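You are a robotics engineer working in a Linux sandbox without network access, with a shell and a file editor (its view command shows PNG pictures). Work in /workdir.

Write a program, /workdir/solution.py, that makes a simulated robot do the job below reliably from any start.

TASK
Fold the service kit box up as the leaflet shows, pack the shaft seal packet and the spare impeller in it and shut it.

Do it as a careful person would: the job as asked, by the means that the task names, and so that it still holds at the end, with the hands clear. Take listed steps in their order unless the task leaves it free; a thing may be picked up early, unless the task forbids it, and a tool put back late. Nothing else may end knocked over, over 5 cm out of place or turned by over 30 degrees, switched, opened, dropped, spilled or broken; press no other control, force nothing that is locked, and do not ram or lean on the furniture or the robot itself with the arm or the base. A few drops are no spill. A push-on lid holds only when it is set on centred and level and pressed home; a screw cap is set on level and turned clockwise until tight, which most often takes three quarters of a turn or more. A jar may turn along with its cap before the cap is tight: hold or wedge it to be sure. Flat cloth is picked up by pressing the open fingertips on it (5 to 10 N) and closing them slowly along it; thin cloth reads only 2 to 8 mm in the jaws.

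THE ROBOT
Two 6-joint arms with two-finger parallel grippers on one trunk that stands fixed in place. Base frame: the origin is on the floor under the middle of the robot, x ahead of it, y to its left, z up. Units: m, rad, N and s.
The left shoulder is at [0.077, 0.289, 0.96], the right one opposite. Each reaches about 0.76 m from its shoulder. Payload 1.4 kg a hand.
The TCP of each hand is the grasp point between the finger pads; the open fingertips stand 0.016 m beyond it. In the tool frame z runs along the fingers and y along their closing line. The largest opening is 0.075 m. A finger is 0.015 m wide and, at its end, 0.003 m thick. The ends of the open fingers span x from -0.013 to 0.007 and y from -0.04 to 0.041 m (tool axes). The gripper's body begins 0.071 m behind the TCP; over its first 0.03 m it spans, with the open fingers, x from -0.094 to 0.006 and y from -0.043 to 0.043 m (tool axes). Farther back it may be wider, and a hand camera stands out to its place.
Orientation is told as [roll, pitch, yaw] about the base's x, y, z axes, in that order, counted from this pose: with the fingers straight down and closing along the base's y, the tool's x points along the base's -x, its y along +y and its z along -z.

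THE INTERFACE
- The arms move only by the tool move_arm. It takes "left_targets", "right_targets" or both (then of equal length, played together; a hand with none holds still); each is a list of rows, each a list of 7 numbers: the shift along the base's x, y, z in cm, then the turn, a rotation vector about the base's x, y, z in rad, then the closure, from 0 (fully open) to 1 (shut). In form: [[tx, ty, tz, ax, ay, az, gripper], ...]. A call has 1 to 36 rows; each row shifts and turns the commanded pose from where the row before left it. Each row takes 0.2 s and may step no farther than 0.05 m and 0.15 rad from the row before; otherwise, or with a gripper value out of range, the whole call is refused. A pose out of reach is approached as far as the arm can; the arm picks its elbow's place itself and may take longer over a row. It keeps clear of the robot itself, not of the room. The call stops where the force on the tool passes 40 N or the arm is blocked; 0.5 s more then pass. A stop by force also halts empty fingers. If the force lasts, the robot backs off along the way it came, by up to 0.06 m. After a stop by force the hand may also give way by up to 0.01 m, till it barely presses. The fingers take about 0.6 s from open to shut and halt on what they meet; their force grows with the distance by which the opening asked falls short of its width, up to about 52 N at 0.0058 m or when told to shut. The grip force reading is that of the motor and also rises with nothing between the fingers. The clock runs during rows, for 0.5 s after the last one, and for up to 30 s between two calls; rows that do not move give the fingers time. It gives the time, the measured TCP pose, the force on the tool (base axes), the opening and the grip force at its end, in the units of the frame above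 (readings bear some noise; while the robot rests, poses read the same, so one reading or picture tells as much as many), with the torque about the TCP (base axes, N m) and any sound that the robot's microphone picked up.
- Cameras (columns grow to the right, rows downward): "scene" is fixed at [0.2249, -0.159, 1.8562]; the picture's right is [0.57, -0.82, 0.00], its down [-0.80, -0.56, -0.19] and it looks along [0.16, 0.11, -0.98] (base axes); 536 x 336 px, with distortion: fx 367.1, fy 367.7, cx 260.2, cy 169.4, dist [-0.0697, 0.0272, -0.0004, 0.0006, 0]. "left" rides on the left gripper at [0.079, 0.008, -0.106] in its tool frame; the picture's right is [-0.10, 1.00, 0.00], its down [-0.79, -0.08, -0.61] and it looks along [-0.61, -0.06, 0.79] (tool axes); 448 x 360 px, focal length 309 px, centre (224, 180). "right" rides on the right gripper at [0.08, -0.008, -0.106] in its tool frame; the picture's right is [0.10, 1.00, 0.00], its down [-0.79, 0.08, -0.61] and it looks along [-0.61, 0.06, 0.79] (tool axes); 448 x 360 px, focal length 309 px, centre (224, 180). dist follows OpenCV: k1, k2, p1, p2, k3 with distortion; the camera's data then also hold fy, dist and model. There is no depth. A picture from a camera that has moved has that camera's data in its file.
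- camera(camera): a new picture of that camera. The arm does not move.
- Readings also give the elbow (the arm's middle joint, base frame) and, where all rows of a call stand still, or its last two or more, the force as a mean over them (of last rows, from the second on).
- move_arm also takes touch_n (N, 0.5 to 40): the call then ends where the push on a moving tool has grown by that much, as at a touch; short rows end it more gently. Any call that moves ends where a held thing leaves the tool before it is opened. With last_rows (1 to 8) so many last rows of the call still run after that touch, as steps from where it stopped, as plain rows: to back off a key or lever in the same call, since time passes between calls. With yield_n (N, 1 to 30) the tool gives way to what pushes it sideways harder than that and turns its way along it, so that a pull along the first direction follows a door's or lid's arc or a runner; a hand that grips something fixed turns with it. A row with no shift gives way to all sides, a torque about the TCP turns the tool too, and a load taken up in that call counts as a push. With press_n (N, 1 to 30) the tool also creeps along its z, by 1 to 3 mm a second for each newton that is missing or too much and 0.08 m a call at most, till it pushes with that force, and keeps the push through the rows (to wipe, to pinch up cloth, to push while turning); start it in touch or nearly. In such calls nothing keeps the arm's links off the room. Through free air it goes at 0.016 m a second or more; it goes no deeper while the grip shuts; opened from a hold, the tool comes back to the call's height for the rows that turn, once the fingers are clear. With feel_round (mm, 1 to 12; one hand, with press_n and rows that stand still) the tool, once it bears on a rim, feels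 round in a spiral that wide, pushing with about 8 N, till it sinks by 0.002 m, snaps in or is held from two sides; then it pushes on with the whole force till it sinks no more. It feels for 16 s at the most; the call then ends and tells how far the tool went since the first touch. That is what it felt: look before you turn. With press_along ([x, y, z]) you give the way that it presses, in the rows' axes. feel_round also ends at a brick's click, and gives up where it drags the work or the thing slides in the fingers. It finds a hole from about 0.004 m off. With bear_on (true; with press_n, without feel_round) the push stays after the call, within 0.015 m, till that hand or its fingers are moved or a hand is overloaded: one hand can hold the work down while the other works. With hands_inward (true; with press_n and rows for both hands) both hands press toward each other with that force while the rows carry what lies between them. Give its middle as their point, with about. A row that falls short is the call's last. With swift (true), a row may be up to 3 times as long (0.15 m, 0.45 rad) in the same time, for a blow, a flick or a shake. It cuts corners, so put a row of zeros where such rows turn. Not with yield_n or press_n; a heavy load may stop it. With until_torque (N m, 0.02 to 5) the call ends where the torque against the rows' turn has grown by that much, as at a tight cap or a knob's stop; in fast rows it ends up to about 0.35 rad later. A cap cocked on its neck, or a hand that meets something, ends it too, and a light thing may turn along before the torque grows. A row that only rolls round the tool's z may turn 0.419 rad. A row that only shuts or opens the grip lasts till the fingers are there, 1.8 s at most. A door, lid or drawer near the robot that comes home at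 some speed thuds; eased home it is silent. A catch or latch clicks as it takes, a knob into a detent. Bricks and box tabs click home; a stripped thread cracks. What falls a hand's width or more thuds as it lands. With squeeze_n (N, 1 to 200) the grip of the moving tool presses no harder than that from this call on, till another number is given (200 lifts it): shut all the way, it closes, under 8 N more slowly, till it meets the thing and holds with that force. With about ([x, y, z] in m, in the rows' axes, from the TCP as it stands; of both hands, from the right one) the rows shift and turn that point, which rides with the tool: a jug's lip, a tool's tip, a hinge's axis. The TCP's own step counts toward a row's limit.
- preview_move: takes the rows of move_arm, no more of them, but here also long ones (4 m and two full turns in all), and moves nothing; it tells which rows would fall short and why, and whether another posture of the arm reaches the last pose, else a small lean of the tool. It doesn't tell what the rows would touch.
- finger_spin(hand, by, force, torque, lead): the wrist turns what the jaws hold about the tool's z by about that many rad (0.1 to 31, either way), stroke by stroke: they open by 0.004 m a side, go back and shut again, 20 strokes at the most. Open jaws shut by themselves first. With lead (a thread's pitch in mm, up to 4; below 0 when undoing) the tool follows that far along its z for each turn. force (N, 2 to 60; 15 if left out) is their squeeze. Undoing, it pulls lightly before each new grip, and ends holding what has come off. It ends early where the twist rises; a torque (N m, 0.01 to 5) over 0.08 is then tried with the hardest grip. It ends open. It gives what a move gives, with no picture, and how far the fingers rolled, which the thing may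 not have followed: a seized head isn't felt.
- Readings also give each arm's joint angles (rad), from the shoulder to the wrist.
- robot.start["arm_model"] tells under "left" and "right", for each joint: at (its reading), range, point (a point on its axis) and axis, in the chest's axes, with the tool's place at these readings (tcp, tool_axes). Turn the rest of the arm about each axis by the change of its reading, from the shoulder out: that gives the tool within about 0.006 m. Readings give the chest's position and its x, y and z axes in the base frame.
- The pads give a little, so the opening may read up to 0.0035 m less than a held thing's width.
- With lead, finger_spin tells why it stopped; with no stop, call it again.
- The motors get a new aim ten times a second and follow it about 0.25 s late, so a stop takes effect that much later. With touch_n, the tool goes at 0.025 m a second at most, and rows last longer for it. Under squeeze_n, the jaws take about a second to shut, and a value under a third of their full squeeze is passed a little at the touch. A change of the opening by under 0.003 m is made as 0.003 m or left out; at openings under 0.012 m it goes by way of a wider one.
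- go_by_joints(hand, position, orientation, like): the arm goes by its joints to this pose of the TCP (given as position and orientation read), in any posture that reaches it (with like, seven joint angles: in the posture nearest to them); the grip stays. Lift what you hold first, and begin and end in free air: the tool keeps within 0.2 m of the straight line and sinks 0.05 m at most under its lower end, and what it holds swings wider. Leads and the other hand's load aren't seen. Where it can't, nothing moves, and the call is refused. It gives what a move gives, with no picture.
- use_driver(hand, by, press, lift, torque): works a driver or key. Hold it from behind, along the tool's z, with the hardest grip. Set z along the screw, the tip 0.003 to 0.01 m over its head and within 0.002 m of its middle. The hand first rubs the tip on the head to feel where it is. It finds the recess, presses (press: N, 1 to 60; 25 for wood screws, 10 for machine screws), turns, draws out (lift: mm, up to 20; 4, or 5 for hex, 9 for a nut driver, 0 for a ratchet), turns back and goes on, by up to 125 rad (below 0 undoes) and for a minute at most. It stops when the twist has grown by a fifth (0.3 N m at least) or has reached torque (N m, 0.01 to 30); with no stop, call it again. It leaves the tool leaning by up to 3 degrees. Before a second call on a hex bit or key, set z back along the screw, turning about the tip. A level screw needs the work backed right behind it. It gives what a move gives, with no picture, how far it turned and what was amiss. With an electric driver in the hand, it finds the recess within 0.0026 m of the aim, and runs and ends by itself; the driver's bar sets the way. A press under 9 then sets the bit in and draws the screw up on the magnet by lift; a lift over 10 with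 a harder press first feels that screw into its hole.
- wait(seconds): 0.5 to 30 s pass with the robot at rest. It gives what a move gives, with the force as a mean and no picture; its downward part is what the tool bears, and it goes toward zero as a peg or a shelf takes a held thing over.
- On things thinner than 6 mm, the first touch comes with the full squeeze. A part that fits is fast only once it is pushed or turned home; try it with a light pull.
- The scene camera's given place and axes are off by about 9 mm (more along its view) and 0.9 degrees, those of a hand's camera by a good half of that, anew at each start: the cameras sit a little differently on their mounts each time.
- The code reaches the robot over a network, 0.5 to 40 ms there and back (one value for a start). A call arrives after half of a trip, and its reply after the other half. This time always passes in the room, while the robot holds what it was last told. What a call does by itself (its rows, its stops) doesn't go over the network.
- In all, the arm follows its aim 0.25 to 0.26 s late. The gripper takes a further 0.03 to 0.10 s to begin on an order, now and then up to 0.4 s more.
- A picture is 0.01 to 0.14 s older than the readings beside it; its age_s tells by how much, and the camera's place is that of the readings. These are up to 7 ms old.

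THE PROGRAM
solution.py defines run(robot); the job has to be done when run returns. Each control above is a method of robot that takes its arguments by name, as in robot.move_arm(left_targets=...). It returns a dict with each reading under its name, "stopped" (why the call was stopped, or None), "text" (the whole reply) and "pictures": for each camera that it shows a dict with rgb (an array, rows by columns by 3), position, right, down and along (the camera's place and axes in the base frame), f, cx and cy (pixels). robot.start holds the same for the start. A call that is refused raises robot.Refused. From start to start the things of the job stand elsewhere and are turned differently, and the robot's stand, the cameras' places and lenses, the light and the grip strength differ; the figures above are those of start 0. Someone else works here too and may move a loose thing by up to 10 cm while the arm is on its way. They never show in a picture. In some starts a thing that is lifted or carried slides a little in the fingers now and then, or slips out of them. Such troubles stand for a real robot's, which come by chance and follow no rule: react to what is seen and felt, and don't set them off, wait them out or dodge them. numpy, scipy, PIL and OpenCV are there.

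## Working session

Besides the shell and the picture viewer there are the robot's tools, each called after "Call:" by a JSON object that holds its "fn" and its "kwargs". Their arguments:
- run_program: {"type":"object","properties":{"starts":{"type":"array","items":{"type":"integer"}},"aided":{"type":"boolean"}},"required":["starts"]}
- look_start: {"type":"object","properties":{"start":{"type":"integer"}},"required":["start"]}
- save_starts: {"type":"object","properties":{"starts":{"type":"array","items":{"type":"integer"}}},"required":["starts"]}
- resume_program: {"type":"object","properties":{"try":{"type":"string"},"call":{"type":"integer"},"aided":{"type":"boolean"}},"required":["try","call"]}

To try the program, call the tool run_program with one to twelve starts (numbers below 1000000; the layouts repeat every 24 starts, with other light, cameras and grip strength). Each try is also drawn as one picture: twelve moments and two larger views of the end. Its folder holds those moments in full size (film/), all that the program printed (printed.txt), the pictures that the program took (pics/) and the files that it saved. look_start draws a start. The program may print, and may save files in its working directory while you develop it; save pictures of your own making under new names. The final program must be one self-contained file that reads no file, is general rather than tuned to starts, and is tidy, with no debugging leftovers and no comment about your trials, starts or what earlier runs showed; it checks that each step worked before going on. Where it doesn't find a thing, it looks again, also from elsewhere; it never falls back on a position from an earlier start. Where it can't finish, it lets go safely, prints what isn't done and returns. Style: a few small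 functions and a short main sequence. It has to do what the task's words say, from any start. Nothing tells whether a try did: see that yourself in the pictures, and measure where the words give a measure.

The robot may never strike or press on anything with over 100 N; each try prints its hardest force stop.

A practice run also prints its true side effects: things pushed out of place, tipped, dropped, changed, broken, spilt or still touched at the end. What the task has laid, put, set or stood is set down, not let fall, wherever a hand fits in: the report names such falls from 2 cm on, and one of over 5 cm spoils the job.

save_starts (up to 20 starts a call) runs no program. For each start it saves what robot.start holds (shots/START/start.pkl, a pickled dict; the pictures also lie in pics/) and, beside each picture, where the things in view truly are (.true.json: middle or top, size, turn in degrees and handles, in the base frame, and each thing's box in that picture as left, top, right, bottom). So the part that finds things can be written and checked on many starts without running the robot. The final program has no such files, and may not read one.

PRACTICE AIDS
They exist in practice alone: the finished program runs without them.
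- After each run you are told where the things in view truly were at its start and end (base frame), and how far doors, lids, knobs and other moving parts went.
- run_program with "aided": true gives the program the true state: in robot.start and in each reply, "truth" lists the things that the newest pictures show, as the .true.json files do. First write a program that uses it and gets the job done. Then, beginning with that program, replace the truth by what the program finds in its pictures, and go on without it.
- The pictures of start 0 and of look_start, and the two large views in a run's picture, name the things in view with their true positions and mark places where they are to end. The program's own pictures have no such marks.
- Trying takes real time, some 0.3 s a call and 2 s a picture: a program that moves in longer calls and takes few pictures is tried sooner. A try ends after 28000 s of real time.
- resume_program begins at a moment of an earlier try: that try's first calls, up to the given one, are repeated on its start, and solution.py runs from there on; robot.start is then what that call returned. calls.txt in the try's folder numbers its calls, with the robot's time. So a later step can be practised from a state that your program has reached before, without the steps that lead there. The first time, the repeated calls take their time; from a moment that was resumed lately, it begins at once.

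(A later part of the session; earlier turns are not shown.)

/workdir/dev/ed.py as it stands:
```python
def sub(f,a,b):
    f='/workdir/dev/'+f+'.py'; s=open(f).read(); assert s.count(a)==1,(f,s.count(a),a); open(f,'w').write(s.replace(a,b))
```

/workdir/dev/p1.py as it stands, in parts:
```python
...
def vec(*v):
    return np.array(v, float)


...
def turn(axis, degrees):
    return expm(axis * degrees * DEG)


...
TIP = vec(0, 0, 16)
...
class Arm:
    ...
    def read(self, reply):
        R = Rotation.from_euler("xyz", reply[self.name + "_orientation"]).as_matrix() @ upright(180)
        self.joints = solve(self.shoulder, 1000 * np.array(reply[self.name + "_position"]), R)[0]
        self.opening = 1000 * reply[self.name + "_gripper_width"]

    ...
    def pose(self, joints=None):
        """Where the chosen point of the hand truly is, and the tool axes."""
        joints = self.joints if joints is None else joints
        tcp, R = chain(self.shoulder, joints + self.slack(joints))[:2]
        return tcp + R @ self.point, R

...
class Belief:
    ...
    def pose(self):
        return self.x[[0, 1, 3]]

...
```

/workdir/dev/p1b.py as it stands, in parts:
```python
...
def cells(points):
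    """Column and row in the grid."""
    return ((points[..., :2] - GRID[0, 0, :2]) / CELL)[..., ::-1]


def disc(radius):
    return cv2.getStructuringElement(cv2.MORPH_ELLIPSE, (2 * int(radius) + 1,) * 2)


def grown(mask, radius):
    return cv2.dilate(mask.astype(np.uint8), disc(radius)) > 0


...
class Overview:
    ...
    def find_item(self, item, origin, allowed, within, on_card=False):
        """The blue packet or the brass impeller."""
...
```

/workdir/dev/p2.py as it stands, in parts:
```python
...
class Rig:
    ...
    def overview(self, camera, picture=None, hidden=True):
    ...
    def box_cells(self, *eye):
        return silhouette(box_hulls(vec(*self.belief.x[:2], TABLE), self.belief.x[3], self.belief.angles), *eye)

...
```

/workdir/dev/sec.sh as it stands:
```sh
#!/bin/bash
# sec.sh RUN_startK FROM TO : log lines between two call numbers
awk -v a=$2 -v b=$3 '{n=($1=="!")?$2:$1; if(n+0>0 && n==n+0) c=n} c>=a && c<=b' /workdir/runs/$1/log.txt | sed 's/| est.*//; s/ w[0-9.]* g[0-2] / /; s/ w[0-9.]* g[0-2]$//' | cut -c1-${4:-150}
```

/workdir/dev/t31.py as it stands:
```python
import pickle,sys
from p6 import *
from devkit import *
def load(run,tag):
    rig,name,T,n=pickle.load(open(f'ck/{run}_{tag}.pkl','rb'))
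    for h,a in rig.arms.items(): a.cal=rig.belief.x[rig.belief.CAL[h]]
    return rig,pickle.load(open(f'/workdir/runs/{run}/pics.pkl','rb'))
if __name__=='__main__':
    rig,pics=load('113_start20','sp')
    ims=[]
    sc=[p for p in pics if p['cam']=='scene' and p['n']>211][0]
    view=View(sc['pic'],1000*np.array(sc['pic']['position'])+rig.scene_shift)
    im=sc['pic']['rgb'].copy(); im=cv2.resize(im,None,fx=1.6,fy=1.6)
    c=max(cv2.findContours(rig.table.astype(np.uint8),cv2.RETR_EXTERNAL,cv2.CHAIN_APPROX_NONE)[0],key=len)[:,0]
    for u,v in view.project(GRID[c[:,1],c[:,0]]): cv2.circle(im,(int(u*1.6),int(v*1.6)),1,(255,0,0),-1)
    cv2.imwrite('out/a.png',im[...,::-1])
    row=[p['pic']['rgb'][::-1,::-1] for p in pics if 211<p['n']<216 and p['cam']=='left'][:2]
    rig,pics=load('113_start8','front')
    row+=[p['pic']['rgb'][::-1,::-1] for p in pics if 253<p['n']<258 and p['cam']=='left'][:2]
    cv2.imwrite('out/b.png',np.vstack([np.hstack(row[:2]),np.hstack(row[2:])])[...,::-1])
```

```bash
cd /workdir; for s in 4 77 23 21; do n=$(grep '== roll' runs/113_start$s/log.txt | cut -d' ' -f1); m=$(grep '== bp' runs/113_start$s/log.txt | cut -d' ' -f1); dev/sec.sh 113_start$s $n $m 140; done; dev/sec.sh 113_start4 377 460 150 | grep -v -E "at edge|look" | head -50
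```

```text
271 == roll box[413  49 741] 25 t0 be+=-23 s+=89 be-=-29 s-=90 fr=90 fe+=90 tp=84 fe-=90 in=95 
left [ 0.7  0.7 23.4] (0, 12, 8, 148) hold [-86.5 -28.8  26.5] [ 0.   5.  -8.7] [-0.  -8.7 -5. ]
look right 0.87
275 nipped r:-88,-28,24 P0,0,-0 w2.3 g24
276 hold r:-88,-28,24 P0,0,-0 w2.3 g24
look left 0.77
280 nipped l:98,110,38 P-0,-0,-0 w2.6 g24 be+=-16
283 held l:60,53,39 P2,-1,4 w3.8 g23 box[411  52 742] 28 t0 be+=134 s-=91
measure back ear+ 85.0 0.91 83
290 == bp box[415  51 742] 25 t0 be+=79 s+=89 be-=-29 s-=90 fr=90 fe+=90 tp=84 fe-=90 in=95 
right [ 0.7  1.  28.4] (180, 12, 8, 148) hold [ 60. 235.   3.] [  0.   0. -10.] [-8.7  5.   0. ]
look left 0.78
294 == roll box[401  36 741] 27 t0 be-=-38 be+=-34 s-=90 s+=90 fr=90 fe-=90 in=92 tp=88 fe+=90 
left [ 0.7  0.7 24.1] (0, 12, 8, 148) hold [-86.5 -28.8  26.5] [ 0.   5.  -8.7] [-0.  -8.7 -5. ]
look right 0.9
298 nipped r:-86,-28,25 P-0,-0,0 w2.4 g25
299 hold r:-86,-28,25 P-0,-0,0 w2.4 g25
look left 0.91
303 nipped l:105,108,37 P-0,0,0 w2.4 g20 be+=-27
306 held l:62,50,39 P1,-1,1 w3.2 g23 box[397  38 742] 29 t0 be+=139 s+=89
measure back ear+ 85.0 0.7 83
313 == bp box[400  37 742] 28 t0 be-=-38 be+=82 s-=90 s+=89 fr=90 fe-=90 in=92 tp=88 fe+=90 
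right [ 0.7  1.  30.1] (180, 12, 22, 148) hold [ 60. 235.   3.] [  0.   0. -10.] [-8.7  5.   0. ]
look left 0.77
317 == roll box[419  62 741] 27 t0 be-=-26 in=96 tp=84 s-=89 fr=90 fe-=90 fe+=90 be+=-21 s+=89 
left [ 0.7  0.7 23.5] (0, 12, 8, 148) hold [-86.5 -28.8  26.5] [ 0.   5.  -8.7] [-0.  -8.7 -5. ]
look right 0.73
321 nipped r:-85,-27,24 P0,-0,0 w2.4 g25
322 hold r:-85,-27,24 P0,-0,-0 w2.4 g25
look left 0.94
326 nipped l:96,111,38 P-0,0,1 w2.4 g24 be+=-14
329 held l:63,44,41 P1,-0,1 w2.6 g23 box[416  63 743] 29 t1 s-=91 be+=142
measure back ear+ 90.0 0.82 90
336 == bp box[418  62 742] 28 t0 be-=-26 in=96 tp=84 s-=90 fr=90 fe-=90 fe+=90 be+=84 s+=89 
bring flap [411.6  58.7  27.5] [449.3  49.2  27.2]
see packet scene [ 624.7 -144. ] 108 0.97
see impeller scene [ 508.1 -236.8] 0 1.0
slide left 1.47 [-86.5  -9.6  26.5] [ 29.  -25.8   0. ] 0
look left 0.93
294 == roll box[412  66 741] 27 t0 fe-=90 s-=90 in=92 tp=87 fr=90 be-=-23 be+=-31 s+=90 fe+=90 
left [ 0.7  0.7 23.8] (0, 12, 8, 148) hold [-86.5 -28.8  26.5] [ 0.   5.  -8.7] [-0.  -8.7 -5. ]
look right 0.78
298 nipped r:-89,-28,22 P-0,-0,1 w2.3 g25 box[409  65 742] 27 t0
299 hold r:-89,-28,22 P-0,-0,1 w2.3 g25
look left 0.83
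303 nipped l:103,107,40 P0,0,-0 w2.5 g20 be+=-24
306 held l:65,46,40 P1,-1,0 w2.7 g21 be+=143
measure back ear+ 85.0 0.97 85
313 == bp box[409  66 742] 28 t0 fe-=90 s-=90 in=92 tp=87 fr=90 be-=-23 be+=85 s+=89 fe+=90 
right [ 0.7  1.  29.5] (180, 12, 8, 148) hold [ 60. 235.   3.] [  0.   0. -10.] [-8.7  5.   0. ]
look left 0.76
377 lifted r:-45,213,50 P0,-0,0
377 SETBACK a flap could not be lifted l:58,234,3 P-1,0,-19
again [489.4  -3.9 740. ] 39.85616780691144 0.93
right [ 1.3  0.9 26.3] (0, 0, 0, -28) hold [ 60.  235.    4.2] [-1.8  1.  -9.8] [-8.5  4.9  2.1]
385 hold l:63,232,3 P-1,-0,-18 fl=38
390 lifted r:-45,216,42 P0,-0,0
393 lifted r:-45,214,38 P1,0,-0 fl=36
396 lifted r:-46,212,45 P0,-0,1
399 lifted r:-117,211,22 P8,-0,1 w-=29
400 released r:-139,213,5 P-0,1,-2 w-=11
415 held r:-46,217,30 P2,-0,0 w-=143
418 held r:-48,214,13 P-1,-1,-1 w-=164
measure wing- 90.0 0.88 89
423 == wm box[492  -1 741] 41 t0 be+=79 s+=89 be-=88 w-=95 fl=40 s-=89 fr=90 fe+=90 tp=84 fe-=90 in=95 
left [ 1.2  0.8 23.3] (0, 180, 6, -28) hold [-30. 215.   3.] [ 1.7  0.  -9.8] [ -0. -10.  -0.]
426 hold r:-33,218,0 P1,-0,-18
431 lifted l:119,211,21 P-10,-1,3 w+=23
432 released l:139,213,5 P0,1,-2 w+=8
447 held l:56,214,24 P-3,1,-2 w+=145
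450 held l:51,214,11 P-1,-1,-2 w+=172
measure wing+ 90.0 0.81 90
455 == wp box[491  -1 742] 41 t0 be+=79 w+=100 s+=89 be-=88 w-=95 fl=40 s-=89 fr=90 fe+=90 tp=84 fe-=90 in=95 
bring back [487.3  -2.   40.3] [409.5  24.2  13. ]
see packet scene [ 559.8 -218.5] 12 0.87
see impeller scene [ 732.6 -179.3] 0 0.96
slide left 1.45 [-86.5  48.   26.5] [-42.4  70.3   0. ] -27
```

```bash
cd /workdir; dev/sec.sh 113_start4 352 400 150 | grep -v look | head -40; for s in 23 77; do  n=$(grep '== flap' runs/113_start$s/log.txt | cut -d' ' -f1); m=$(grep '== wp' runs/113_start$s/log.txt | cut -d' ' -f1); dev/sec.sh 113_start$s $n $m 140 | grep -E "edge|lifted|held|hold"; done
```

```text
357 hold l:62,233,3 P-1,-0,-18 box[492  -1 742] 40 t0 fl=41
360 at edge r:-124,211,0 P6,1,-4
362 lifted r:-42,212,41 P0,-0,1
363 at edge r:-124,212,0 P6,1,-5
365 lifted r:-40,215,45 P1,0,-1
366 at edge r:-124,210,1 P6,1,-5
368 lifted r:-42,211,47 P0,-0,0
369 at edge r:-124,214,0 P6,0,-3
371 lifted r:-39,218,49 P1,0,-2
372 at edge r:-124,214,0 P6,0,-4
374 lifted r:-43,216,38 P0,-0,0
375 at edge r:-125,211,1 P6,1,-4
377 lifted r:-45,213,50 P0,-0,0
377 SETBACK a flap could not be lifted l:58,234,3 P-1,0,-19
again [489.4  -3.9 740. ] 39.85616780691144 0.93
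right [ 1.3  0.9 26.3] (0, 0, 0, -28) hold [ 60.  235.    4.2] [-1.8  1.  -9.8] [-8.5  4.9  2.1]
385 hold l:63,232,3 P-1,-0,-18 fl=38
388 at edge r:-124,214,0 P6,0,-4
390 lifted r:-45,216,42 P0,-0,0
391 at edge r:-124,212,0 P6,1,-3
393 lifted r:-45,214,38 P1,0,-0 fl=36
394 at edge r:-125,210,0 P5,0,-3
396 lifted r:-46,212,45 P0,-0,1
397 at edge r:-125,212,0 P6,1,-4
399 lifted r:-117,211,22 P8,-0,1 w-=29
400 released r:-139,213,5 P-0,1,-2 w-=11
397 hold l:-88,49,24 P-0,0,2 w2.4 g24
right [ 1.1  0.9 27. ] (0, 0, -6, -28) hold [ 60.  235.    4.2] [-1.8  1.  -9.8] [-8.5  4.9  2.1]
405 hold l:61,234,0 P0,-0,-16 fl=51
408 at edge r:-124,211,-0 P6,1,-3
410 lifted r:-113,209,29 P9,1,-2 w-=39
426 held r:-57,215,25 P2,-1,-2 w-=136
429 held r:-53,215,12 P-0,-1,-1 w-=161
left [ 1.2  0.7 23.1] (0, 180, -6, -28) hold [-10. 215.   3.] [ 3.7  0.  -9.3] [ -0. -10.  -0.]
437 hold r:-14,219,-1 P2,-0,-20
440 at edge l:123,214,-0 P-6,0,-2
442 lifted l:114,214,25 P-10,0,2 w+=36
458 held l:56,215,26 P-2,-1,1 w+=139
461 held l:49,216,12 P-1,0,1 w+=166
365 hold l:-86,49,24 P-0,-0,-0 w2.4 g26
right [ 1.1  0.9 25.7] (0, 0, 0, -28) hold [ 60.  235.    4.2] [-1.8  1.  -9.8] [-8.5  4.9  2.1]
373 hold l:62,234,1 P-0,-0,-17 box[483 -11 742] 38 t0 fl=50
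376 at edge r:-124,214,1 P6,-0,-2
378 lifted r:-117,212,24 P9,-1,1 w-=30
394 held r:-59,213,21 P5,1,-2 w-=142
398 held r:-55,214,10 P1,-1,-4 w-=165
left [ 1.2  0.8 24.1] (0, 180, 6, -28) hold [-30. 215.   3.] [ 1.7  0.  -9.8] [ -0. -10.  -0.]
406 hold r:-33,216,2 P1,-0,-18
409 at edge l:125,214,-0 P-6,-0,-3
411 lifted l:117,215,24 P-10,-1,3 w+=32
427 held l:55,215,25 P-2,-2,-2 w+=140
430 held l:48,215,12 P-1,-0,-2 w+=165
```

```bash
cd /workdir; for d in runs/113_*; do echo "-- $d"; awk '/at edge/{e=$4" "$5} /lifted [lr]:/{ if (e!="") printf "%s>%s ", e, $3; e=""} /==/{print $3}' $d/log.txt | grep ">" | cut -c1-260; done
```

```text
-- runs/113_start11
r:-137,-1,1 P6,0,-5>r:-127,-1,31 sm
l:137,-4,1 P-5,-0,-5>l:128,-6,27 sp
r:1,-181,-1 P0,5,-3>r:-3,-117,62 r:-1,-181,-1 P0,5,-3>r:-4,-118,60 r:0,-181,-1 P0,5,-4>r:-1,-135,64 front
-- runs/113_start18
r:-137,1,1 P6,0,-6>r:-131,1,23 sm
l:136,-2,0 P-5,-0,-3>l:85,1,11 l:136,-1,-0 P-5,-0,-3>l:87,3,10 l:136,-1,0 P-5,-0,-3>l:83,3,12 l:137,-1,0 P-5,-0,-3>l:87,3,12 l:137,-2,-0 P-5,-0,-4>l:89,0,10 l:137,-2,0 P-6,0,-3>l:129,-4,26 sp
r:-12,-186,-0 P0,6,-4>r:-12,-155,66 front
-- runs/113_start20
r:-137,-1,-2 P5,0,-3>r:-130,-2,24 r:-135,-2,-2 P5,1,-4>r:-91,-3,41 sm
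l:136,-2,1 P-5,0,-4>l:129,-3,25 sp
-- runs/113_start21
r:-137,1,1 P6,0,-5>r:-69,-9,38 r:-137,-0,0 P6,-0,-5>r:-126,-0,30 sm
l:137,-2,0 P-6,-0,-3>l:130,-1,25 sp
r:-11,-183,-0 P0,6,-5>r:-14,-117,63 r:-12,-182,-1 P0,5,-5>r:-13,-114,63 r:-12,-182,-0 P-0,6,-5>r:-12,-137,65 front
l:2,314,0 P-0,-6,-5>l:4,302,29 show(rig,'==
-- runs/113_start23
r:-138,-1,-1 P6,1,-5>r:-127,-2,30 sm
l:136,-1,0 P-6,0,-2>l:126,-0,30 sp
r:-11,-185,-2 P0,6,-5>r:-11,-149,71 front
l:0,316,0 P-0,-6,-5>l:0,301,30 flap
r:-124,211,-0 P6,1,-3>r:-113,209,29 wm
l:123,214,-0 P-6,0,-2>l:114,214,25 wp
-- runs/113_start4
r:-138,1,-1 P6,0,-6>r:-129,1,28 sm
l:136,-1,1 P-6,0,-3>l:128,-1,27 sp
r:1,-183,-0 P0,6,-5>r:-3,-116,64 r:0,-184,-1 P0,6,-4>r:-3,-119,60 r:0,-183,-0 P0,6,-5>r:0,-139,65 front
l:0,314,2 P-0,-6,-7>l:13,264,32 l:1,315,2 P-0,-6,-8>l:-0,297,28 flap
r:-124,211,0 P6,1,-4>r:-42,212,41 r:-124,212,0 P6,1,-5>r:-40,215,45 r:-124,210,1 P6,1,-5>r:-42,211,47 r:-124,214,0 P6,0,-3>r:-39,218,49 r:-124,214,0 P6,0,-4>r:-43,216,38 r:-125,211,1 P6,1,-4>r:-45,213,50 r:-124,214,0 P6,0,-4>r:-45,216,42 r:-124,212,0 P6,1,-3>r
l:125,211,3 P-5,0,-3>l:119,211,21 wp
-- runs/113_start77
r:-138,0,0 P6,0,-6>r:-131,-1,24 sm
l:136,-2,-0 P-6,0,-3>l:125,-2,31 sp
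r:2,-185,-0 P0,6,-4>r:2,-148,64 front
l:0,313,0 P-0,-6,-7>l:1,301,30 flap
r:-124,214,1 P6,-0,-2>r:-117,212,24 wm
l:125,214,-0 P-6,-0,-3>l:117,215,24 wp
-- runs/113_start8
r:-138,3,-2 P5,-0,-3>r:-126,2,32 sm
l:137,-0,-0 P-6,-0,-3>l:128,0,29 sp
r:-16,-181,0 P0,5,-4>r:-18,-136,70 front
```

```bash
cd /workdir; for s in 77 23; do  n=$(grep '== pk' runs/113_start$s/log.txt | cut -d' ' -f1); dev/sec.sh 113_start$s $n 900 170 | grep -v look; done; grep -c . runs/113_start77/log.txt; grep -h "heard" runs/11[13]_*/log.txt; cat runs/113_start77/printed.txt | tail -3; ls runs/113_start77
```

```text
511 == pk box[410  20 741] -1 t0 bk=33 be-=88 w-=96 be+=84 w+=95 s-=91 fl=52 s+=89 fr=90 fe-=90 in=92 tp=87 fe+=90 
carry impeller right 1.15 [  78.1 -252.9    1. ] [ 1.7 -0.  -9.8] [-39.8   3.    4. ] [-9.8  0.  -1.7]
see impeller right [ 551.7 -195.1] 0 0.81
carry impeller right 1.15 [  71.6 -245.8    1. ] [ 1.7 -0.  -9.8] [-39.8   3.    4. ] [-9.8  0.  -1.7]
514 down r:68,-245,-2 P0,-0,-1
515 gripped r:69,-247,-2 P0,0,-0 w52.8 g17
516 carried r:-43,3,71 P0,-0,2 w52.8 g17
517 set r:-44,2,4 P1,0,-4 w52.8 g16
518 left r:-39,4,81 P0,0,1
inside impeller right [-40.   -0.3  -2.7] 0.86
522 == pi box[410  19 741] 0 t0 bk=33 be-=88 w-=96 be+=84 w+=95 s-=91 fl=52 s+=89 fr=90 fe-=90 in=92 tp=87 fe+=90 
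left 0.92 (0, 180, 0)
right 0.98 (0, 0, 0)
541 held r:0,-78,42 P-0,2,0 box[410  31 741] 0 t0 bk=90 ld=41 be-=90 be+=90 w+=93
549 held r:-1,-72,109 P0,0,-1 ld=63 fl=56
564 held r:1,-59,67 P1,4,-1 bk=86 ld=80 fl=111
564 tucked r:1,-59,67 P1,4,-1
565 shifted r:2,-26,81 P-1,-1,-0 box[413  31 741] 1 t0 ld=79 fl=93
567 pressed r:3,-23,70 P1,-1,-16 ld=82 w+=94
measure lid 80.0 0.88 82
575 hold r:30,-36,72 P1,2,-22 w+=97
measure lid 80.0 0.85 82
583 hold r:29,-36,66 P1,2,-21 box[414  26 741] 0 t0 ld=86 w+=116 fl=92
measure lid 90.0 0.89 89
589 == shut box[412  25 741] -1 t0 bk=88 ld=92 be-=90 w-=96 be+=90 w+=133 s-=91 fl=88 s+=90 fr=90 fe-=90 in=92 tp=87 fe+=90 
537 == pk box[422  40 741] 11 t0 w-=93 fl=52 be-=88 in=96 bk=40 tp=84 s-=90 fr=90 w+=96 fe-=90 fe+=90 be+=85 s+=89 
carry impeller right 1.13 [  41.7 -285.4    1. ] [ 1.7 -0.  -9.8] [-39.8   3.    4. ] [-9.8  0.  -1.7]
see impeller right [ 496.9 -239. ] 0 0.79
carry impeller right 1.13 [  30.4 -285.6    1. ] [ 1.7 -0.  -9.8] [-39.8   3.    4. ] [-9.8  0.  -1.7]
see impeller right [ 498.6 -239.4] 0 0.8
carry impeller right 1.13 [  31.9 -286.3    1. ] [ 1.7 -0.  -9.8] [-39.8   3.    4. ] [-9.8  0.  -1.7]
542 down r:30,-284,-2 P0,-0,-2
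543 gripped r:30,-285,-2 P0,-0,-0 w53.4 g17
544 carried r:-41,3,74 P0,0,-0 w53.4 g17
545 set r:-43,3,4 P1,0,-4 w53.4 g16
546 left r:-38,5,83 P0,0,-0
inside impeller right [-41.8   1.1  -4.4] 0.68
550 == pi box[422  40 741] 11 t0 w-=93 fl=52 be-=88 in=96 bk=40 tp=84 s-=90 fr=90 w+=96 fe-=90 fe+=90 be+=85 s+=89 
left 0.94 (0, 180, 0)
right 0.97 (0, 0, 0)
569 held r:5,-78,43 P0,-0,-0 be-=90 ld=43 bk=90 be+=90
577 held r:-3,-71,109 P1,-0,-1 fl=54 ld=63
592 held r:1,-61,67 P1,4,-2 fl=103 ld=79 bk=88
592 tucked r:1,-61,67 P1,4,-2
593 shifted r:4,-26,80 P-0,-0,-3 fl=93 ld=80 bk=86
595 pressed r:4,-29,49 P1,-1,-10 fl=87 ld=93 bk=90 be+=92
measure lid 90.0 0.84 90
601 == shut box[424  39 741] 11 t0 w-=93 fl=85 be-=90 ld=95 in=95 bk=88 tp=84 s-=90 fr=90 w+=95 fe-=90 fe+=90 be+=90 s+=90 
260
   ! 281 ['heard: click, click']
   ! 316 ['heard: click, click']
   ! 313 ['heard: click, click']
   ! 282 ['heard: click, click']
   ! 308 ['heard: click, click']
   ! 260 ['heard: click, click']
   ! 285 ['heard: click, click']
calls.txt
film
film.png
log.txt
pics
pics.pkl
printed.txt
solution.py
```

```bash
cd /workdir; grep -h "inside" runs/11*/log.txt; cd dev; cat > t33.py <<'EOF'
import pickle,sys,numpy as np
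from p1 import *
np.set_printoptions(precision=1,suppress=True)
for run in sys.argv[1:]:
    pics=pickle.load(open(f'/workdir/runs/{run}/pics.pkl','rb')); old=None
    for p in pics:
        T=p['T']; b=T['service kit box']
        o=[]
        for n in ('shaft seal packet','spare impeller'):
            t=T[n]; l=1000*(np.array(t['centre'])-b['centre'])@turn(Z,b['yaw'])
            if np.abs(l[:2]).max()<100: o.append(f"{n[:5]} {l} yaw {t['yaw']-b['yaw']:.0f}")
        if o and o!=old: print(run,p['n'],*o); old=o
EOF
python t33.py 113_start77 113_start23; cd ..;  dev/sec.sh 113_start77 483 511 170
```

```text
inside packet right [44.1  8.3 -4.4] 0.58
inside impeller right [-41.8   1.1  -4.4] 0.68
inside packet right [55.1  7.1 -2.7] 0.54
inside impeller right [-40.   -0.3  -2.7] 0.86
113_start77 509 shaft [55.9  4.  35. ] yaw -174
113_start77 520 shaft [56.  4. 34.] yaw -176 spare [-30. -16.  10.] yaw 7
113_start77 571 shaft [47.  3. 11.] yaw -179 spare [-31. -16.  10.] yaw 8
113_start77 579 shaft [44.  3. 11.] yaw -180 spare [-30. -16.  10.] yaw 7
113_start77 587 shaft [41.   2.7 11. ] yaw 180 spare [-29.7 -17.5  10. ] yaw 7
113_start23 535 shaft [34.9  1.4 11. ] yaw 2
113_start23 548 shaft [34.9  1.4 11. ] yaw 2 spare [-37.5   1.2  10. ] yaw 135
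113_start23 599 shaft [33.9  1.6 11. ] yaw 2 spare [-38.6   0.4  10. ] yaw 135
483 == back box[415  10 741] 16 t0 bk=40 ld=1 be-=87 w-=96 be+=85 w+=96 s-=90 fl=52 s+=89 fr=90 fe-=90 in=92 tp=87 fe+=90 
carry packet left -4.75 [296.  -47.9   4.2] [ 7.  -0.6 -7.1] [38.   3.   7.2] [-7.1  0.  -7.1]
carry packet left -4.64 [296.  -47.9   4.2] [ 7.  -0.6 -7.1] [  65.7 -170.7    4.2] [-3.5  6.1 -7.1]
draw packet left 0.13 [-187.   -95.6    0. ]
see packet left [702.  66.] 0 0.61
487 drawn l:103,-132,15 P-1,0,-4 box[389  12 741] 6 t0 bk=37
see packet scene [558. -98.] 0 0.0
see packet right [559.5 -82. ] 0 0.68
carry packet right 1.07 [ 113.6 -140.8    2.1] [ 3.3 -1.  -9.4] [  45.7 -158.8    2.1] [-9.4  0.  -3.4]
see packet right [561.3 -72.9] 12 0.81
carry packet right 1.08 [ 118.1 -132.1    2.1] [ 3.4 -0.3 -9.4] [  45.7 -158.8    2.1] [-9.4  0.  -3.4]
495 down r:113,-132,-0 P1,0,-3
496 gripped r:116,-132,0 P1,0,-1 w49.2 g16
497 carried r:45,-157,72 P0,-0,-0 w49.2 g16
498 set r:39,-158,-1 P1,-0,-4 w49.2 g16
499 left r:46,-156,78 P-0,-0,2
carry packet right 1.16 [  44.4 -158.8    1. ] [ 1.7 -0.  -9.8] [32.2  3.   4. ] [-9.8  0.  -1.7]
see packet right [ 493.7 -119.5] 20 0.8
carry packet right 1.16 [  38.5 -156.4    1. ] [ 1.7  0.1 -9.8] [32.2  3.   4. ] [-9.8  0.  -1.7]
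503 down r:34,-155,-1 P1,-0,-2
504 gripped r:35,-155,-1 P0,-0,-0 w49.2 g17
505 carried r:34,4,78 P0,0,-2 w49.2 g17
506 set r:47,2,34 P1,1,-11 w49.2 g16 box[400  14 785] 6 t30 be-=88 s-=92
507 left r:31,1,79 P-1,-0,3 box[410  20 741] -1 t0 bk=33 ld=-0 be+=84
inside packet right [55.1  7.1 -2.7] 0.54
511 == pk box[410  20 741] -1 t0 bk=33 be-=88 w-=96 be+=84 w+=95 s-=91 fl=52 s+=89 fr=90 fe-=90 in=92 tp=87 fe+=90 
carry impeller right 1.15 [  78.1 -252.9    1. ] [ 1.7 -0.  -9.8] [-39.8   3.    4. ] [-9.8  0.  -1.7]
see impeller right [ 551.7 -195.1] 0 0.81
carry impeller right 1.15 [  71.6 -245.8    1. ] [ 1.7 -0.  -9.8] [-39.8   3.    4. ] [-9.8  0.  -1.7]
```

```bash
cd /workdir; dev/sec.sh 113_start20 103 136 170 | grep -v "^look"; echo; dev/sec.sh 113_start11 40 62 170; echo; dev/sec.sh 113_start23 27 46 170; echo;  dev/sec.sh 113_start8 38 62 170
```

```text
103 held r:-54,-1,31 P1,0,-1
130 held r:-64,-2,0 P6,0,-15
measure side- 25.0 0.81 21
134 SETBACK the side- does not stay folded l:166,223,186 P0,0,-0
again [416.6  76.6 740. ] 60.174321963794924 0.91
right [ 1.5  0.9 30.7] (0, 0, 0, -28) hold [40.  20.   4.2] [-1.5  1.5 -9.8] [-6.9  6.9  2.1]

40 down r:40,-292,-2 P1,0,-2
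41 gripped r:42,-292,-2 P0,0,-1 w49.0 g16
42 carried r:-28,-461,27 P0,-0,-1 w49.0 g16
43 set r:-32,-456,-3 P1,-0,-3 w49.0 g16
44 left r:-27,-457,80 P0,-1,-2
see impeller scene [ 565.1 -186.8] 0 0.92
carry impeller right 0.94 [  33.4 -388.1    2.1] [ 3.  -1.7 -9.4] [  49.3 -391.7    2.1] [-8.1  4.7 -3.4]
see impeller right [ 571.3 -172.5] 0 0.74
carry impeller right 0.94 [  46.9 -380.5    2.1] [ 3.  -1.7 -9.4] [  49.3 -391.7    2.1] [-8.1  4.7 -3.4]
see impeller right [ 571.5 -172.4] 0 0.76
carry impeller right 0.94 [  47.2 -380.4    2.1] [ 3.  -1.7 -9.4] [  49.3 -391.7    2.1] [-8.1  4.7 -3.4]
51 down r:43,-378,-2 P0,-0,-2
52 gripped r:45,-379,-1 P0,-0,-0
52 SETBACK the impeller is not in the jaws l:141,196,189 P0,-1,-3
again [301.7 100.3 740. ] 33.23420004794156 0.93
see packet scene [ 536.5 -291.3] 0 0.92
see impeller scene [ 634.5 -216.5] 0 1.0
58 == room box[321  95 741] 35 t0 
bring sides [306.2 102.3  37.2] [389.   49.8  58.5]
see packet scene [ 536.5 -291.4] 0 0.93
see impeller scene [ 634.5 -216.4] 0 1.0
drag 2.8288044855084937 [  60.  105.    3.  -60. -160.    3.] 106.29157949119309
look left 0.93
look right 0.74

31 == surv box[429 195 741] -17 t0 
see packet scene [ 625.9 -143.7] 104 0.98
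see impeller scene [ 362.4 -235.3] 0 1.0
carry impeller right 1.17 [  70.6 -422.7    1. ] [ 1.5  0.9 -9.8] [ 113.8 -434.8    1. ] [-8.5 -4.9 -1.7]
see impeller right [ 351.1 -235.5] 0 0.8
carry impeller right 1.17 [  59.8 -426.3    1. ] [ 1.5  0.9 -9.8] [ 113.8 -434.8    1. ] [-8.5 -4.9 -1.7]
36 down r:56,-429,-1 P1,0,-2
37 gripped r:59,-429,-1 P-0,0,0
37 SETBACK the impeller is not in the jaws l:-160,90,189 P0,0,-0
again [423.  187.7 740. ] -15.623992263759074 0.92
see packet scene [ 625.8 -143.7] 104 0.97
see impeller scene [ 444.3 -197.9] 0 1.0
carry impeller right 1.17 [ 137.3 -362.3    1. ] [ 1.5  0.9 -9.8] [ 203.1 -385.5    1. ] [-8.5 -4.9 -1.7]
see impeller right [ 434.4 -199.1] 0 0.8
carry impeller right 1.17 [ 128.2 -366.3    1. ] [ 1.5  0.9 -9.8] [ 203.1 -385.5    1. ] [-8.5 -4.9 -1.7]
45 down r:123,-369,-2 P1,0,-2
46 gripped r:125,-368,-2 P0,0,-1 w53.4 g16

56 SETBACK the packet could not be closed in on l:-29,135,194 P0,-0,-2
again [389.8 218.6 740. ] 27.19498676075132 0.95
see packet scene [ 597.9 -203.3] 80 0.99
see impeller scene [521.1 -66.2] 0 1.0
carry impeller right 0.65 [ -10.3 -314.3    3. ] [ 5.  -0.  -8.7] [  62.2 -389.6    3. ] [-8.7  0.  -5. ]
see impeller right [510.3 -69. ] 0 0.72
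carry impeller right 0.65 [ -21.2 -311.9    3. ] [ 5.  -0.  -8.7] [  62.2 -389.6    3. ] [-8.7  0.  -5. ]
```

```bash
cd /workdir; dev/sec.sh 113_start20 75 131 170 | grep -v "^look"; echo;  dev/sec.sh 113_start8 20 56 170 | head -30; grep -h "released" runs/113_*/log.txt | cut -c1-70 | head -40
```

```text
82 hold l:39,21,3 P1,0,-18
85 at edge r:-137,-1,-2 P5,0,-3
87 lifted r:-130,-2,24 P8,0,0 s-=27
88 released r:-152,1,5 P-0,-0,-0 s-=10
103 held r:-54,-1,31 P1,0,-1
130 held r:-64,-2,0 P6,0,-15
measure side- 25.0 0.81 21

31 == surv box[388 226 741] 28 t0 
see packet scene [600.3   3.3] 84 0.99
carry packet right -1.96 [  91.7 -282.9    4.2] [ 3.9  5.9 -7.1] [   2.2 -424.7    4.2] [-7.1  0.  -7.1]
draw packet right 0.0 [ -98.2 -185.6    0. ]
see packet right [580.3 -11.4] 4 0.77
36 drawn r:-40,-476,12 P-1,-0,-3
see packet scene [ 597.8 -203.4] 80 0.99
carry packet right 0.58 [  -5.9 -467.6    3.4] [ 3.5  4.6 -8.2] [   0.1 -424.7    3.4] [-8.2  0.  -5.7]
see packet right [ 582.  -198.1] 0 0.55
see packet scene [ 597.8 -203.3] 80 0.99
carry packet right 0.58 [  -5.8 -467.5    3.4] [ 3.5  4.6 -8.2] [   0.1 -424.7    3.4] [-8.2  0.  -5.7]
see packet right [ 586. -198.] 0 0.6
see packet scene [ 597.8 -203.3] 80 0.99
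carry packet right 0.58 [  -5.8 -467.5    3.4] [ 3.5  4.6 -8.2] [   0.1 -424.7    3.4] [-8.2  0.  -5.7]
see packet right [ 586. -198.] 0 0.59
see packet scene [ 597.7 -203.4] 80 0.99
carry packet right 0.59 [  -5.9 -467.5    3.4] [ 3.5  4.6 -8.2] [   0.1 -424.7    3.4] [-8.2  0.  -5.7]
see packet right [ 582. -202.] 0 0.57
see packet scene [ 598.1 -202.7] 80 1.0
carry packet right 0.55 [  -5.3 -467.1    3.4] [ 3.5  4.6 -8.2] [   0.1 -424.7    3.4] [-8.2  0.  -5.7]
see packet right [ 586.  -197.2] 0 0.61
56 SETBACK the packet could not be closed in on l:-29,135,194 P0,-0,-2
again [389.8 218.6 740. ] 27.19498676075132 0.95
see packet scene [ 597.9 -203.3] 80 0.99
see impeller scene [521.1 -66.2] 0 1.0
carry impeller right 0.65 [ -10.3 -314.3    3. ] [ 5.  -0.  -8.7] [  62.2 -389.6    3. ] [-8.7  0.  -5. ]
see impeller right [510.3 -69. ] 0 0.72
carry impeller right 0.65 [ -21.2 -311.9    3. ] [ 5.  -0.  -8.7] [  62.2 -389.6    3. ] [-8.7  0.  -5. ]
96 released r:-151,1,7 P0,-0,-2 w74.7 g0 s-=14
134 released l:151,3,4 P0,0,1 w75.0 g0 s+=10
234 released r:1,-198,4 P-0,-0,-2 w75.0 g0 fr=0 tp=28 in=-0
113 released r:-153,1,5 P0,0,-1 w74.9 g0 s-=8
167 released l:153,-2,10 P-0,-0,-1 w74.9 g0 s+=10
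260 released r:-12,-198,5 P-0,0,-0 w74.9 g0 fr=6 tp=3 in=-0
88 released r:-152,1,5 P-0,-0,-0 w74.9 g0 s-=10
144 released r:-152,-1,5 P0,0,-1 w74.9 g0 s-=44
183 released l:151,-0,4 P0,0,-1 w74.9 g0 s+=9
98 released r:-149,0,6 P0,-0,0 w75.0 g0 s-=16
135 released l:152,2,3 P0,-0,-1 w74.9 g0 s+=10
234 released r:-12,-197,6 P0,-0,-2 w74.7 g0 in=-0 tp=26 fr=-0
112 released r:-151,1,5 P0,-0,-1 w74.7 g0 s-=14
161 released l:148,-1,3 P1,0,-1 w74.7 g0 s+=14
253 released r:-10,-197,6 P1,-0,-3 w75.0 g0 in=-0 tp=8 fr=7
373 released l:-1,328,5 P-0,0,-1 w75.0 g0 fl=19
411 released r:-138,217,7 P1,1,-2 w74.7 g0 w-=18
443 released l:137,214,4 P-0,1,0 w75.0 g0 w+=15
51 released r:-151,2,4 P-0,-0,-1 w75.1 g0 s-=12
89 released l:150,0,5 P0,0,-1 w75.1 g0 s+=10
206 released r:1,-199,7 P0,0,-2 w75.1 g0 fr=-0 tp=24 in=-0
325 released l:-0,328,5 P-0,0,-2 w75.1 g0 fl=24
400 released r:-139,213,5 P-0,1,-2 w75.1 g0 w-=11
432 released l:139,213,5 P0,1,-2 w75.1 g0 w+=8
99 released r:-151,0,7 P0,-0,-2 w75.0 g0 s-=9
138 released l:151,-3,6 P0,0,-2 w75.0 g0 s+=15
234 released r:2,-198,5 P0,-0,-2 w75.0 g0 fr=1 in=-0 tp=16
341 released l:-1,331,5 P-0,-0,-1 w75.0 g0 fl=19
379 released r:-136,216,7 P1,1,-4 w75.0 g0 w-=12
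412 released l:139,215,7 P0,0,-1 w75.0 g0 w+=13
104 released r:-153,3,8 P-0,-0,1 w74.9 g0 s-=17
141 released l:150,1,5 P0,0,-0 w74.6 g0 s+=14
237 released r:-14,-195,8 P1,-0,-2 w74.9 g0 fr=5 tp=21 in=0
```

```bash
cd /workdir/dev; cat > t34.py <<'EOF'
from t31 import *
rig,pics=load('113_start8','surv')
ims=[]
for p in [p for p in pics if 31<p['n']<45 and p['cam']=='right'][:2]:
    for a in rig.arms.values(): a.read(p['r'])
    o=rig.overview('right',p['pic']); t=p['T']['shaft seal packet']; print(t['centre'],t['yaw'])
    allowed = ~grown(~rig.table, 2) & ~grown(rig.box_cells(o.eye) | rig.leaflet, 2)
    c=1000*np.array(t['centre']); print(o.find_item('packet',c,allowed,130))
    ev=np.clip((-o.warmth-0.06)/0.08,0,1); im=np.stack([o.seen*100,ev*255,allowed*100],-1).astype(np.uint8)
    j,i=cells(c).astype(int); im=cv2.resize(im[i-45:i+45,j-45:j+45][::-1,::-1],(360,360),interpolation=0)
    ims.append(np.hstack([p['pic']['rgb'][::-1,::-1],im]))
cv2.imwrite('out/b.png',np.vstack(ims)[...,::-1])
EOF
python t34.py
```

```text
[0.597, 0.011, 0.749] 83.0
(array([594. , -11.8, 740. ]), 8, np.float64(0.576271186440678))
[0.595, -0.193, 0.749] 84.0
(array([ 582. , -198.1,  740. ]), 0, np.float64(0.5533498759305211))
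```

View /workdir/dev/out/b.png

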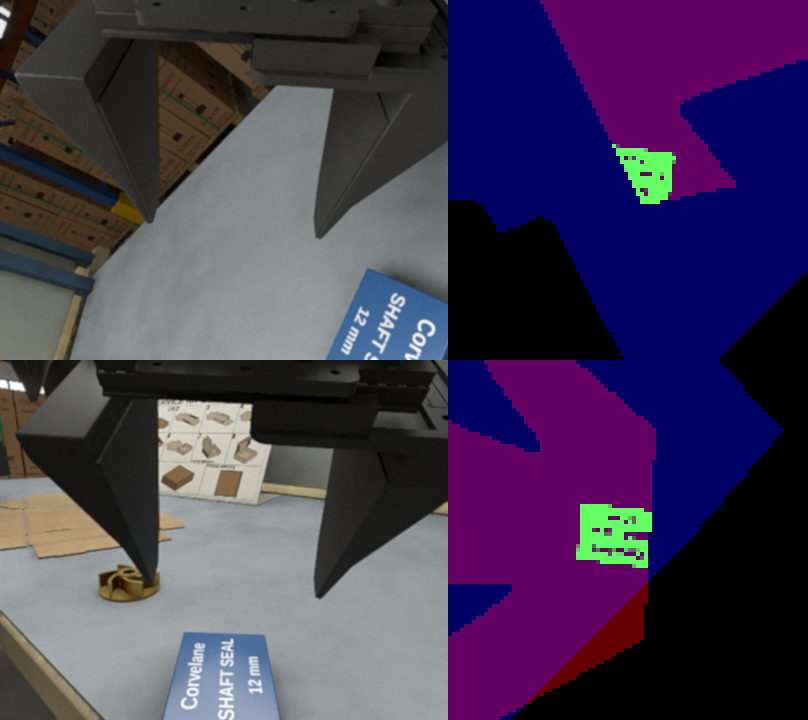

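```bash
cd /workdir/dev; rm -rf snap; mkdir snap; cp p1.py p1b.py p2.py p3.py p4.py p5.py p6.py snap/; cat > t35.py <<'EOF'
from t31 import *
import glob,re
N={'packet':'shaft seal packet','impeller':'spare impeller'}
for d in sorted(glob.glob('/workdir/runs/113_*')):
    run=d.split('/')[-1]; rig,pics=load(run,'surv'); out=[]
    for p in pics:
        if p['cam']=='scene' or p['n']<32: continue
        for a in rig.arms.values(): a.read(p['r'])
        rig.arms[p['cam']].point=TIP; tip=rig.arms[p['cam']].pose()[0]
        for item,n in N.items():
            t=p['T'][n]; c=1000*np.array(t['centre'])
            if np.linalg.norm((tip-c)[:2])<45 and tip[2]<830 and c[2]<751:
                o=rig.overview(p['cam'],p['pic']); allowed=~grown(~rig.table,2)
                pl,yaw,ag=o.find_item(item,c+vec(20,-15,0),allowed,130)
                out.append(f"{item[0]}{(pl-c)[0]:.0f},{(pl-c)[1]:.0f}"+(f"/{(yaw-t['yaw']+90)%180-90:.0f}" if item=='packet' else '')+f"@{ag:.2f}")
    print(run,*out)
EOF
python t35.py
python - <<'EOF'
from ed import sub
sub('p1b','''        evidence = np.clip(colour / 0.08, 0, 1) * (self.seen & allowed)
''','''        solid = cv2.morphologyEx(np.clip(colour / 0.08, 0, 1) * (self.seen & allowed), cv2.MORPH_CLOSE, disc(2))
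        evidence = (1.3 * solid - 0.3) * (self.seen & allowed)
''')
EOF
python t35.py
```

```text
113_start11 p-13,16/-1@0.85 i-18,15@0.74 i-18,15@0.75
113_start18 p1,5/1@0.88 i-3,3@0.75
113_start20 p1,4/1@0.79 i-1,0@0.77
113_start21
113_start23 i-14,-5@0.80 i-13,-7@0.80 p-7,-7/-2@0.77 p-11,-7/-3@0.78 i-14,-7@0.80 i-14,-8@0.79
113_start4 p-1,-2/-2@0.86
113_start77 i-7,0@0.83 p-5,2/-2@0.83 p-5,3/2@0.81 i-8,-0@0.81
113_start8 p-13,-5/-84@0.55 p-9,-5/-84@0.60 p-9,-5/-84@0.59 p-13,-9/-84@0.57 p-9,-4/-84@0.61 i-11,-13@0.72
113_start11 p-12,15/3@0.87 i-18,15@0.76 i-17,16@0.77
113_start18 p1,5/1@0.90 i-1,5@0.79
113_start20 p1,4/1@0.88 i-0,0@0.81
113_start21
113_start23 i-13,-5@0.81 i-13,-7@0.80 p-9,-5/2@0.86 p-11,-7/-3@0.87 i-13,-7@0.79 i-14,-8@0.79
113_start4 p-1,-3/-2@0.90
113_start77 i-7,0@0.84 p-4,3/2@0.89 p-2,3/2@0.91 i-7,-0@0.81
113_start8 p-3,-17/0@0.89 p-1,-14/0@0.88 p-1,-14/0@0.89 p-5,-21/0@0.87 p-1,-13/0@0.89 i-10,-13@0.74
```

```bash
cd /workdir/dev; cat t23.py; cat dry.py; python - <<'EOF'
from ed import sub
sub('p1b','''        """The part of the table's top that is in view, given the cells that the box hides."""''','''        """The bare part of the table's top that is in view, round the cells that the box hides."""''')
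sub('p1b','''default=box) | box''','''default=box) & ~grown(box, 3)''')
EOF
```

```text
import sys,pickle,json,glob,os; sys.path.insert(0,'/workdir/dev')
from p6 import *
import p2
class R: pass
class Done(Exception): pass
ims=[]
def trav(g,name,p,R,width=None): g.P.append(p); 
Rig.travel=trav; Rig.stay=Rig.play=lambda *a:None; Rig.look=lambda *a:1; Rig.picture=lambda *a:None; Belief.see_fingertips=lambda *a:1
import io,contextlib
for k in sorted(map(int,os.listdir('shots'))):
    r=R(); r.start=pickle.load(open(f'shots/{k}/start.pkl','rb')); g=Rig(r); T={}
    for f in glob.glob(f'shots/{k}/pics/*.true.json'):
        d=json.load(open(f)); d=d if isinstance(d,list) else d['things']
        for x in d: T[x['name']]=x
    b=T['service kit box']; c=np.array(b['centre'])*1000; c[2]=TABLE
    o=g.overview('scene',r.start['pictures']['scene'])
    pl,yaw,ag=o.find_box(c,b['yaw']+np.arange(-4,5,2),g.belief.angles,80)
    g.belief.place_box(pl,yaw); map_table(g,o)
    g.belief.place_box(c,b['yaw']); g.scene_shift=c-pl; g.use_box_frame()
    map_table(g,g.overview('scene',r.start['pictures']['scene']))
    print(k,g.leaflet.sum()//100,end="; ")
    if 0:
        g.P=[]; f=io.StringIO()
        with contextlib.redirect_stdout(f): calibrate(g,'left'); calibrate(g,'right')
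        print(k,[' '.join(l.split('[1')[0].split()[2:]) for l in f.getvalue().split('\n')[:2]])
    im=np.zeros(g.table.shape+(3,),np.uint8); im[g.table]=160; im[g.leaflet]=(150,220,250); im[g.box_cells()]=(30,55,85)
    for n,kk in (('packet','shaft seal packet'),('impeller','spare impeller')):
        if kk in T: im[silhouette(item_hulls(n,np.array(T[kk]['centre'])*1000,T[kk]['yaw']))]=(200,80,0) if n=='packet' else (0,200,255)
    im=cv2.resize(im[::-1,::-1].copy(),None,fx=0.55,fy=0.55); cv2.putText(im,str(k),(3,130),0,0.5,(0,0,255),1); ims.append(im)
ims+=[ims[0]*0]*(-len(ims)%9)
cv2.imwrite('dev/out/m.png',np.vstack([np.hstack(ims[i:i+9]) for i in range(0,len(ims),9)]))
"dry run: python3 dev/dry.py CHECKPOINT stage... ; arms follow their aims exactly"
import sys; sys.path.insert(0,'/workdir/dev'); sys.path.insert(0,'/workdir')
import solution as S, pickle, collections, time
from solution import *
import p3,p4,p5,p6
class Fake:
    n=0; clock=0; T={}; last=collections.defaultdict(lambda:9.0)
def play(g,**o):
    g.secs+=0.5+0.2*max(map(len,g.rows.values()))
    for h,r in g.rows.items():
        r=np.array(r)
        if len(r):
            a,b=np.linalg.norm(r[:,:3],axis=1).max(),np.linalg.norm(r[:,3:6],axis=1).max()
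            if a>5 or b>0.15: print('  ROW TOO LONG',h,a,b)
        arm=g.arms[h]; arm.joints=arm.aim; arm.opening=arm.width if arm.width>0 else 52 if sys._getframe(1).f_globals['__name__']=='p4' else 2.3
    gap=(cdist(*(balls_of(a.shoulder,a.sent,a.opening) for a in g.arms.values()))-RADII-RADII[:,None]).min()
    if gap<15: print('  GAP',round(gap))
    g.rows={h:[] for h in HANDS}; g.heard.append('click')
class OV:
    def find_angle(s,b,p): return b.angle(p)
    def find_item(s,i,o,*a,**k): return o,0,1
Rig.play=play; Rig.picture=lambda g,c:None; Rig.look=lambda g,h,p=None:(g.use_box_frame(),1)[1]; Rig.debug=lambda g,t,*a:t.startswith('SETB') and print(t); Rig.overview=lambda *a:OV()
g=pickle.load(open('/workdir/dev/ck/'+sys.argv[1]+'.pkl','rb'))[0]; g.robot=Fake(); g.secs=0
for h,a in g.arms.items(): a.cal=g.belief.x[g.belief.CAL[h]]
p4.see_item=p6.see_item=lambda *a:True
pr=print; p4.draw_in=lambda g,i:g.items.update({i:(vec(520,-260,740),0)})
import builtins; builtins.print=lambda *a,**k: None if a and str(a[0]).startswith(('look','measure','inside')) else pr(*a,**k)
for n in sys.argv[2:]:
    t=time.time(); getattr(S,n+'_')(g); print('==',n,round(time.time()-t,1),round(g.secs)); g.secs=0
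```

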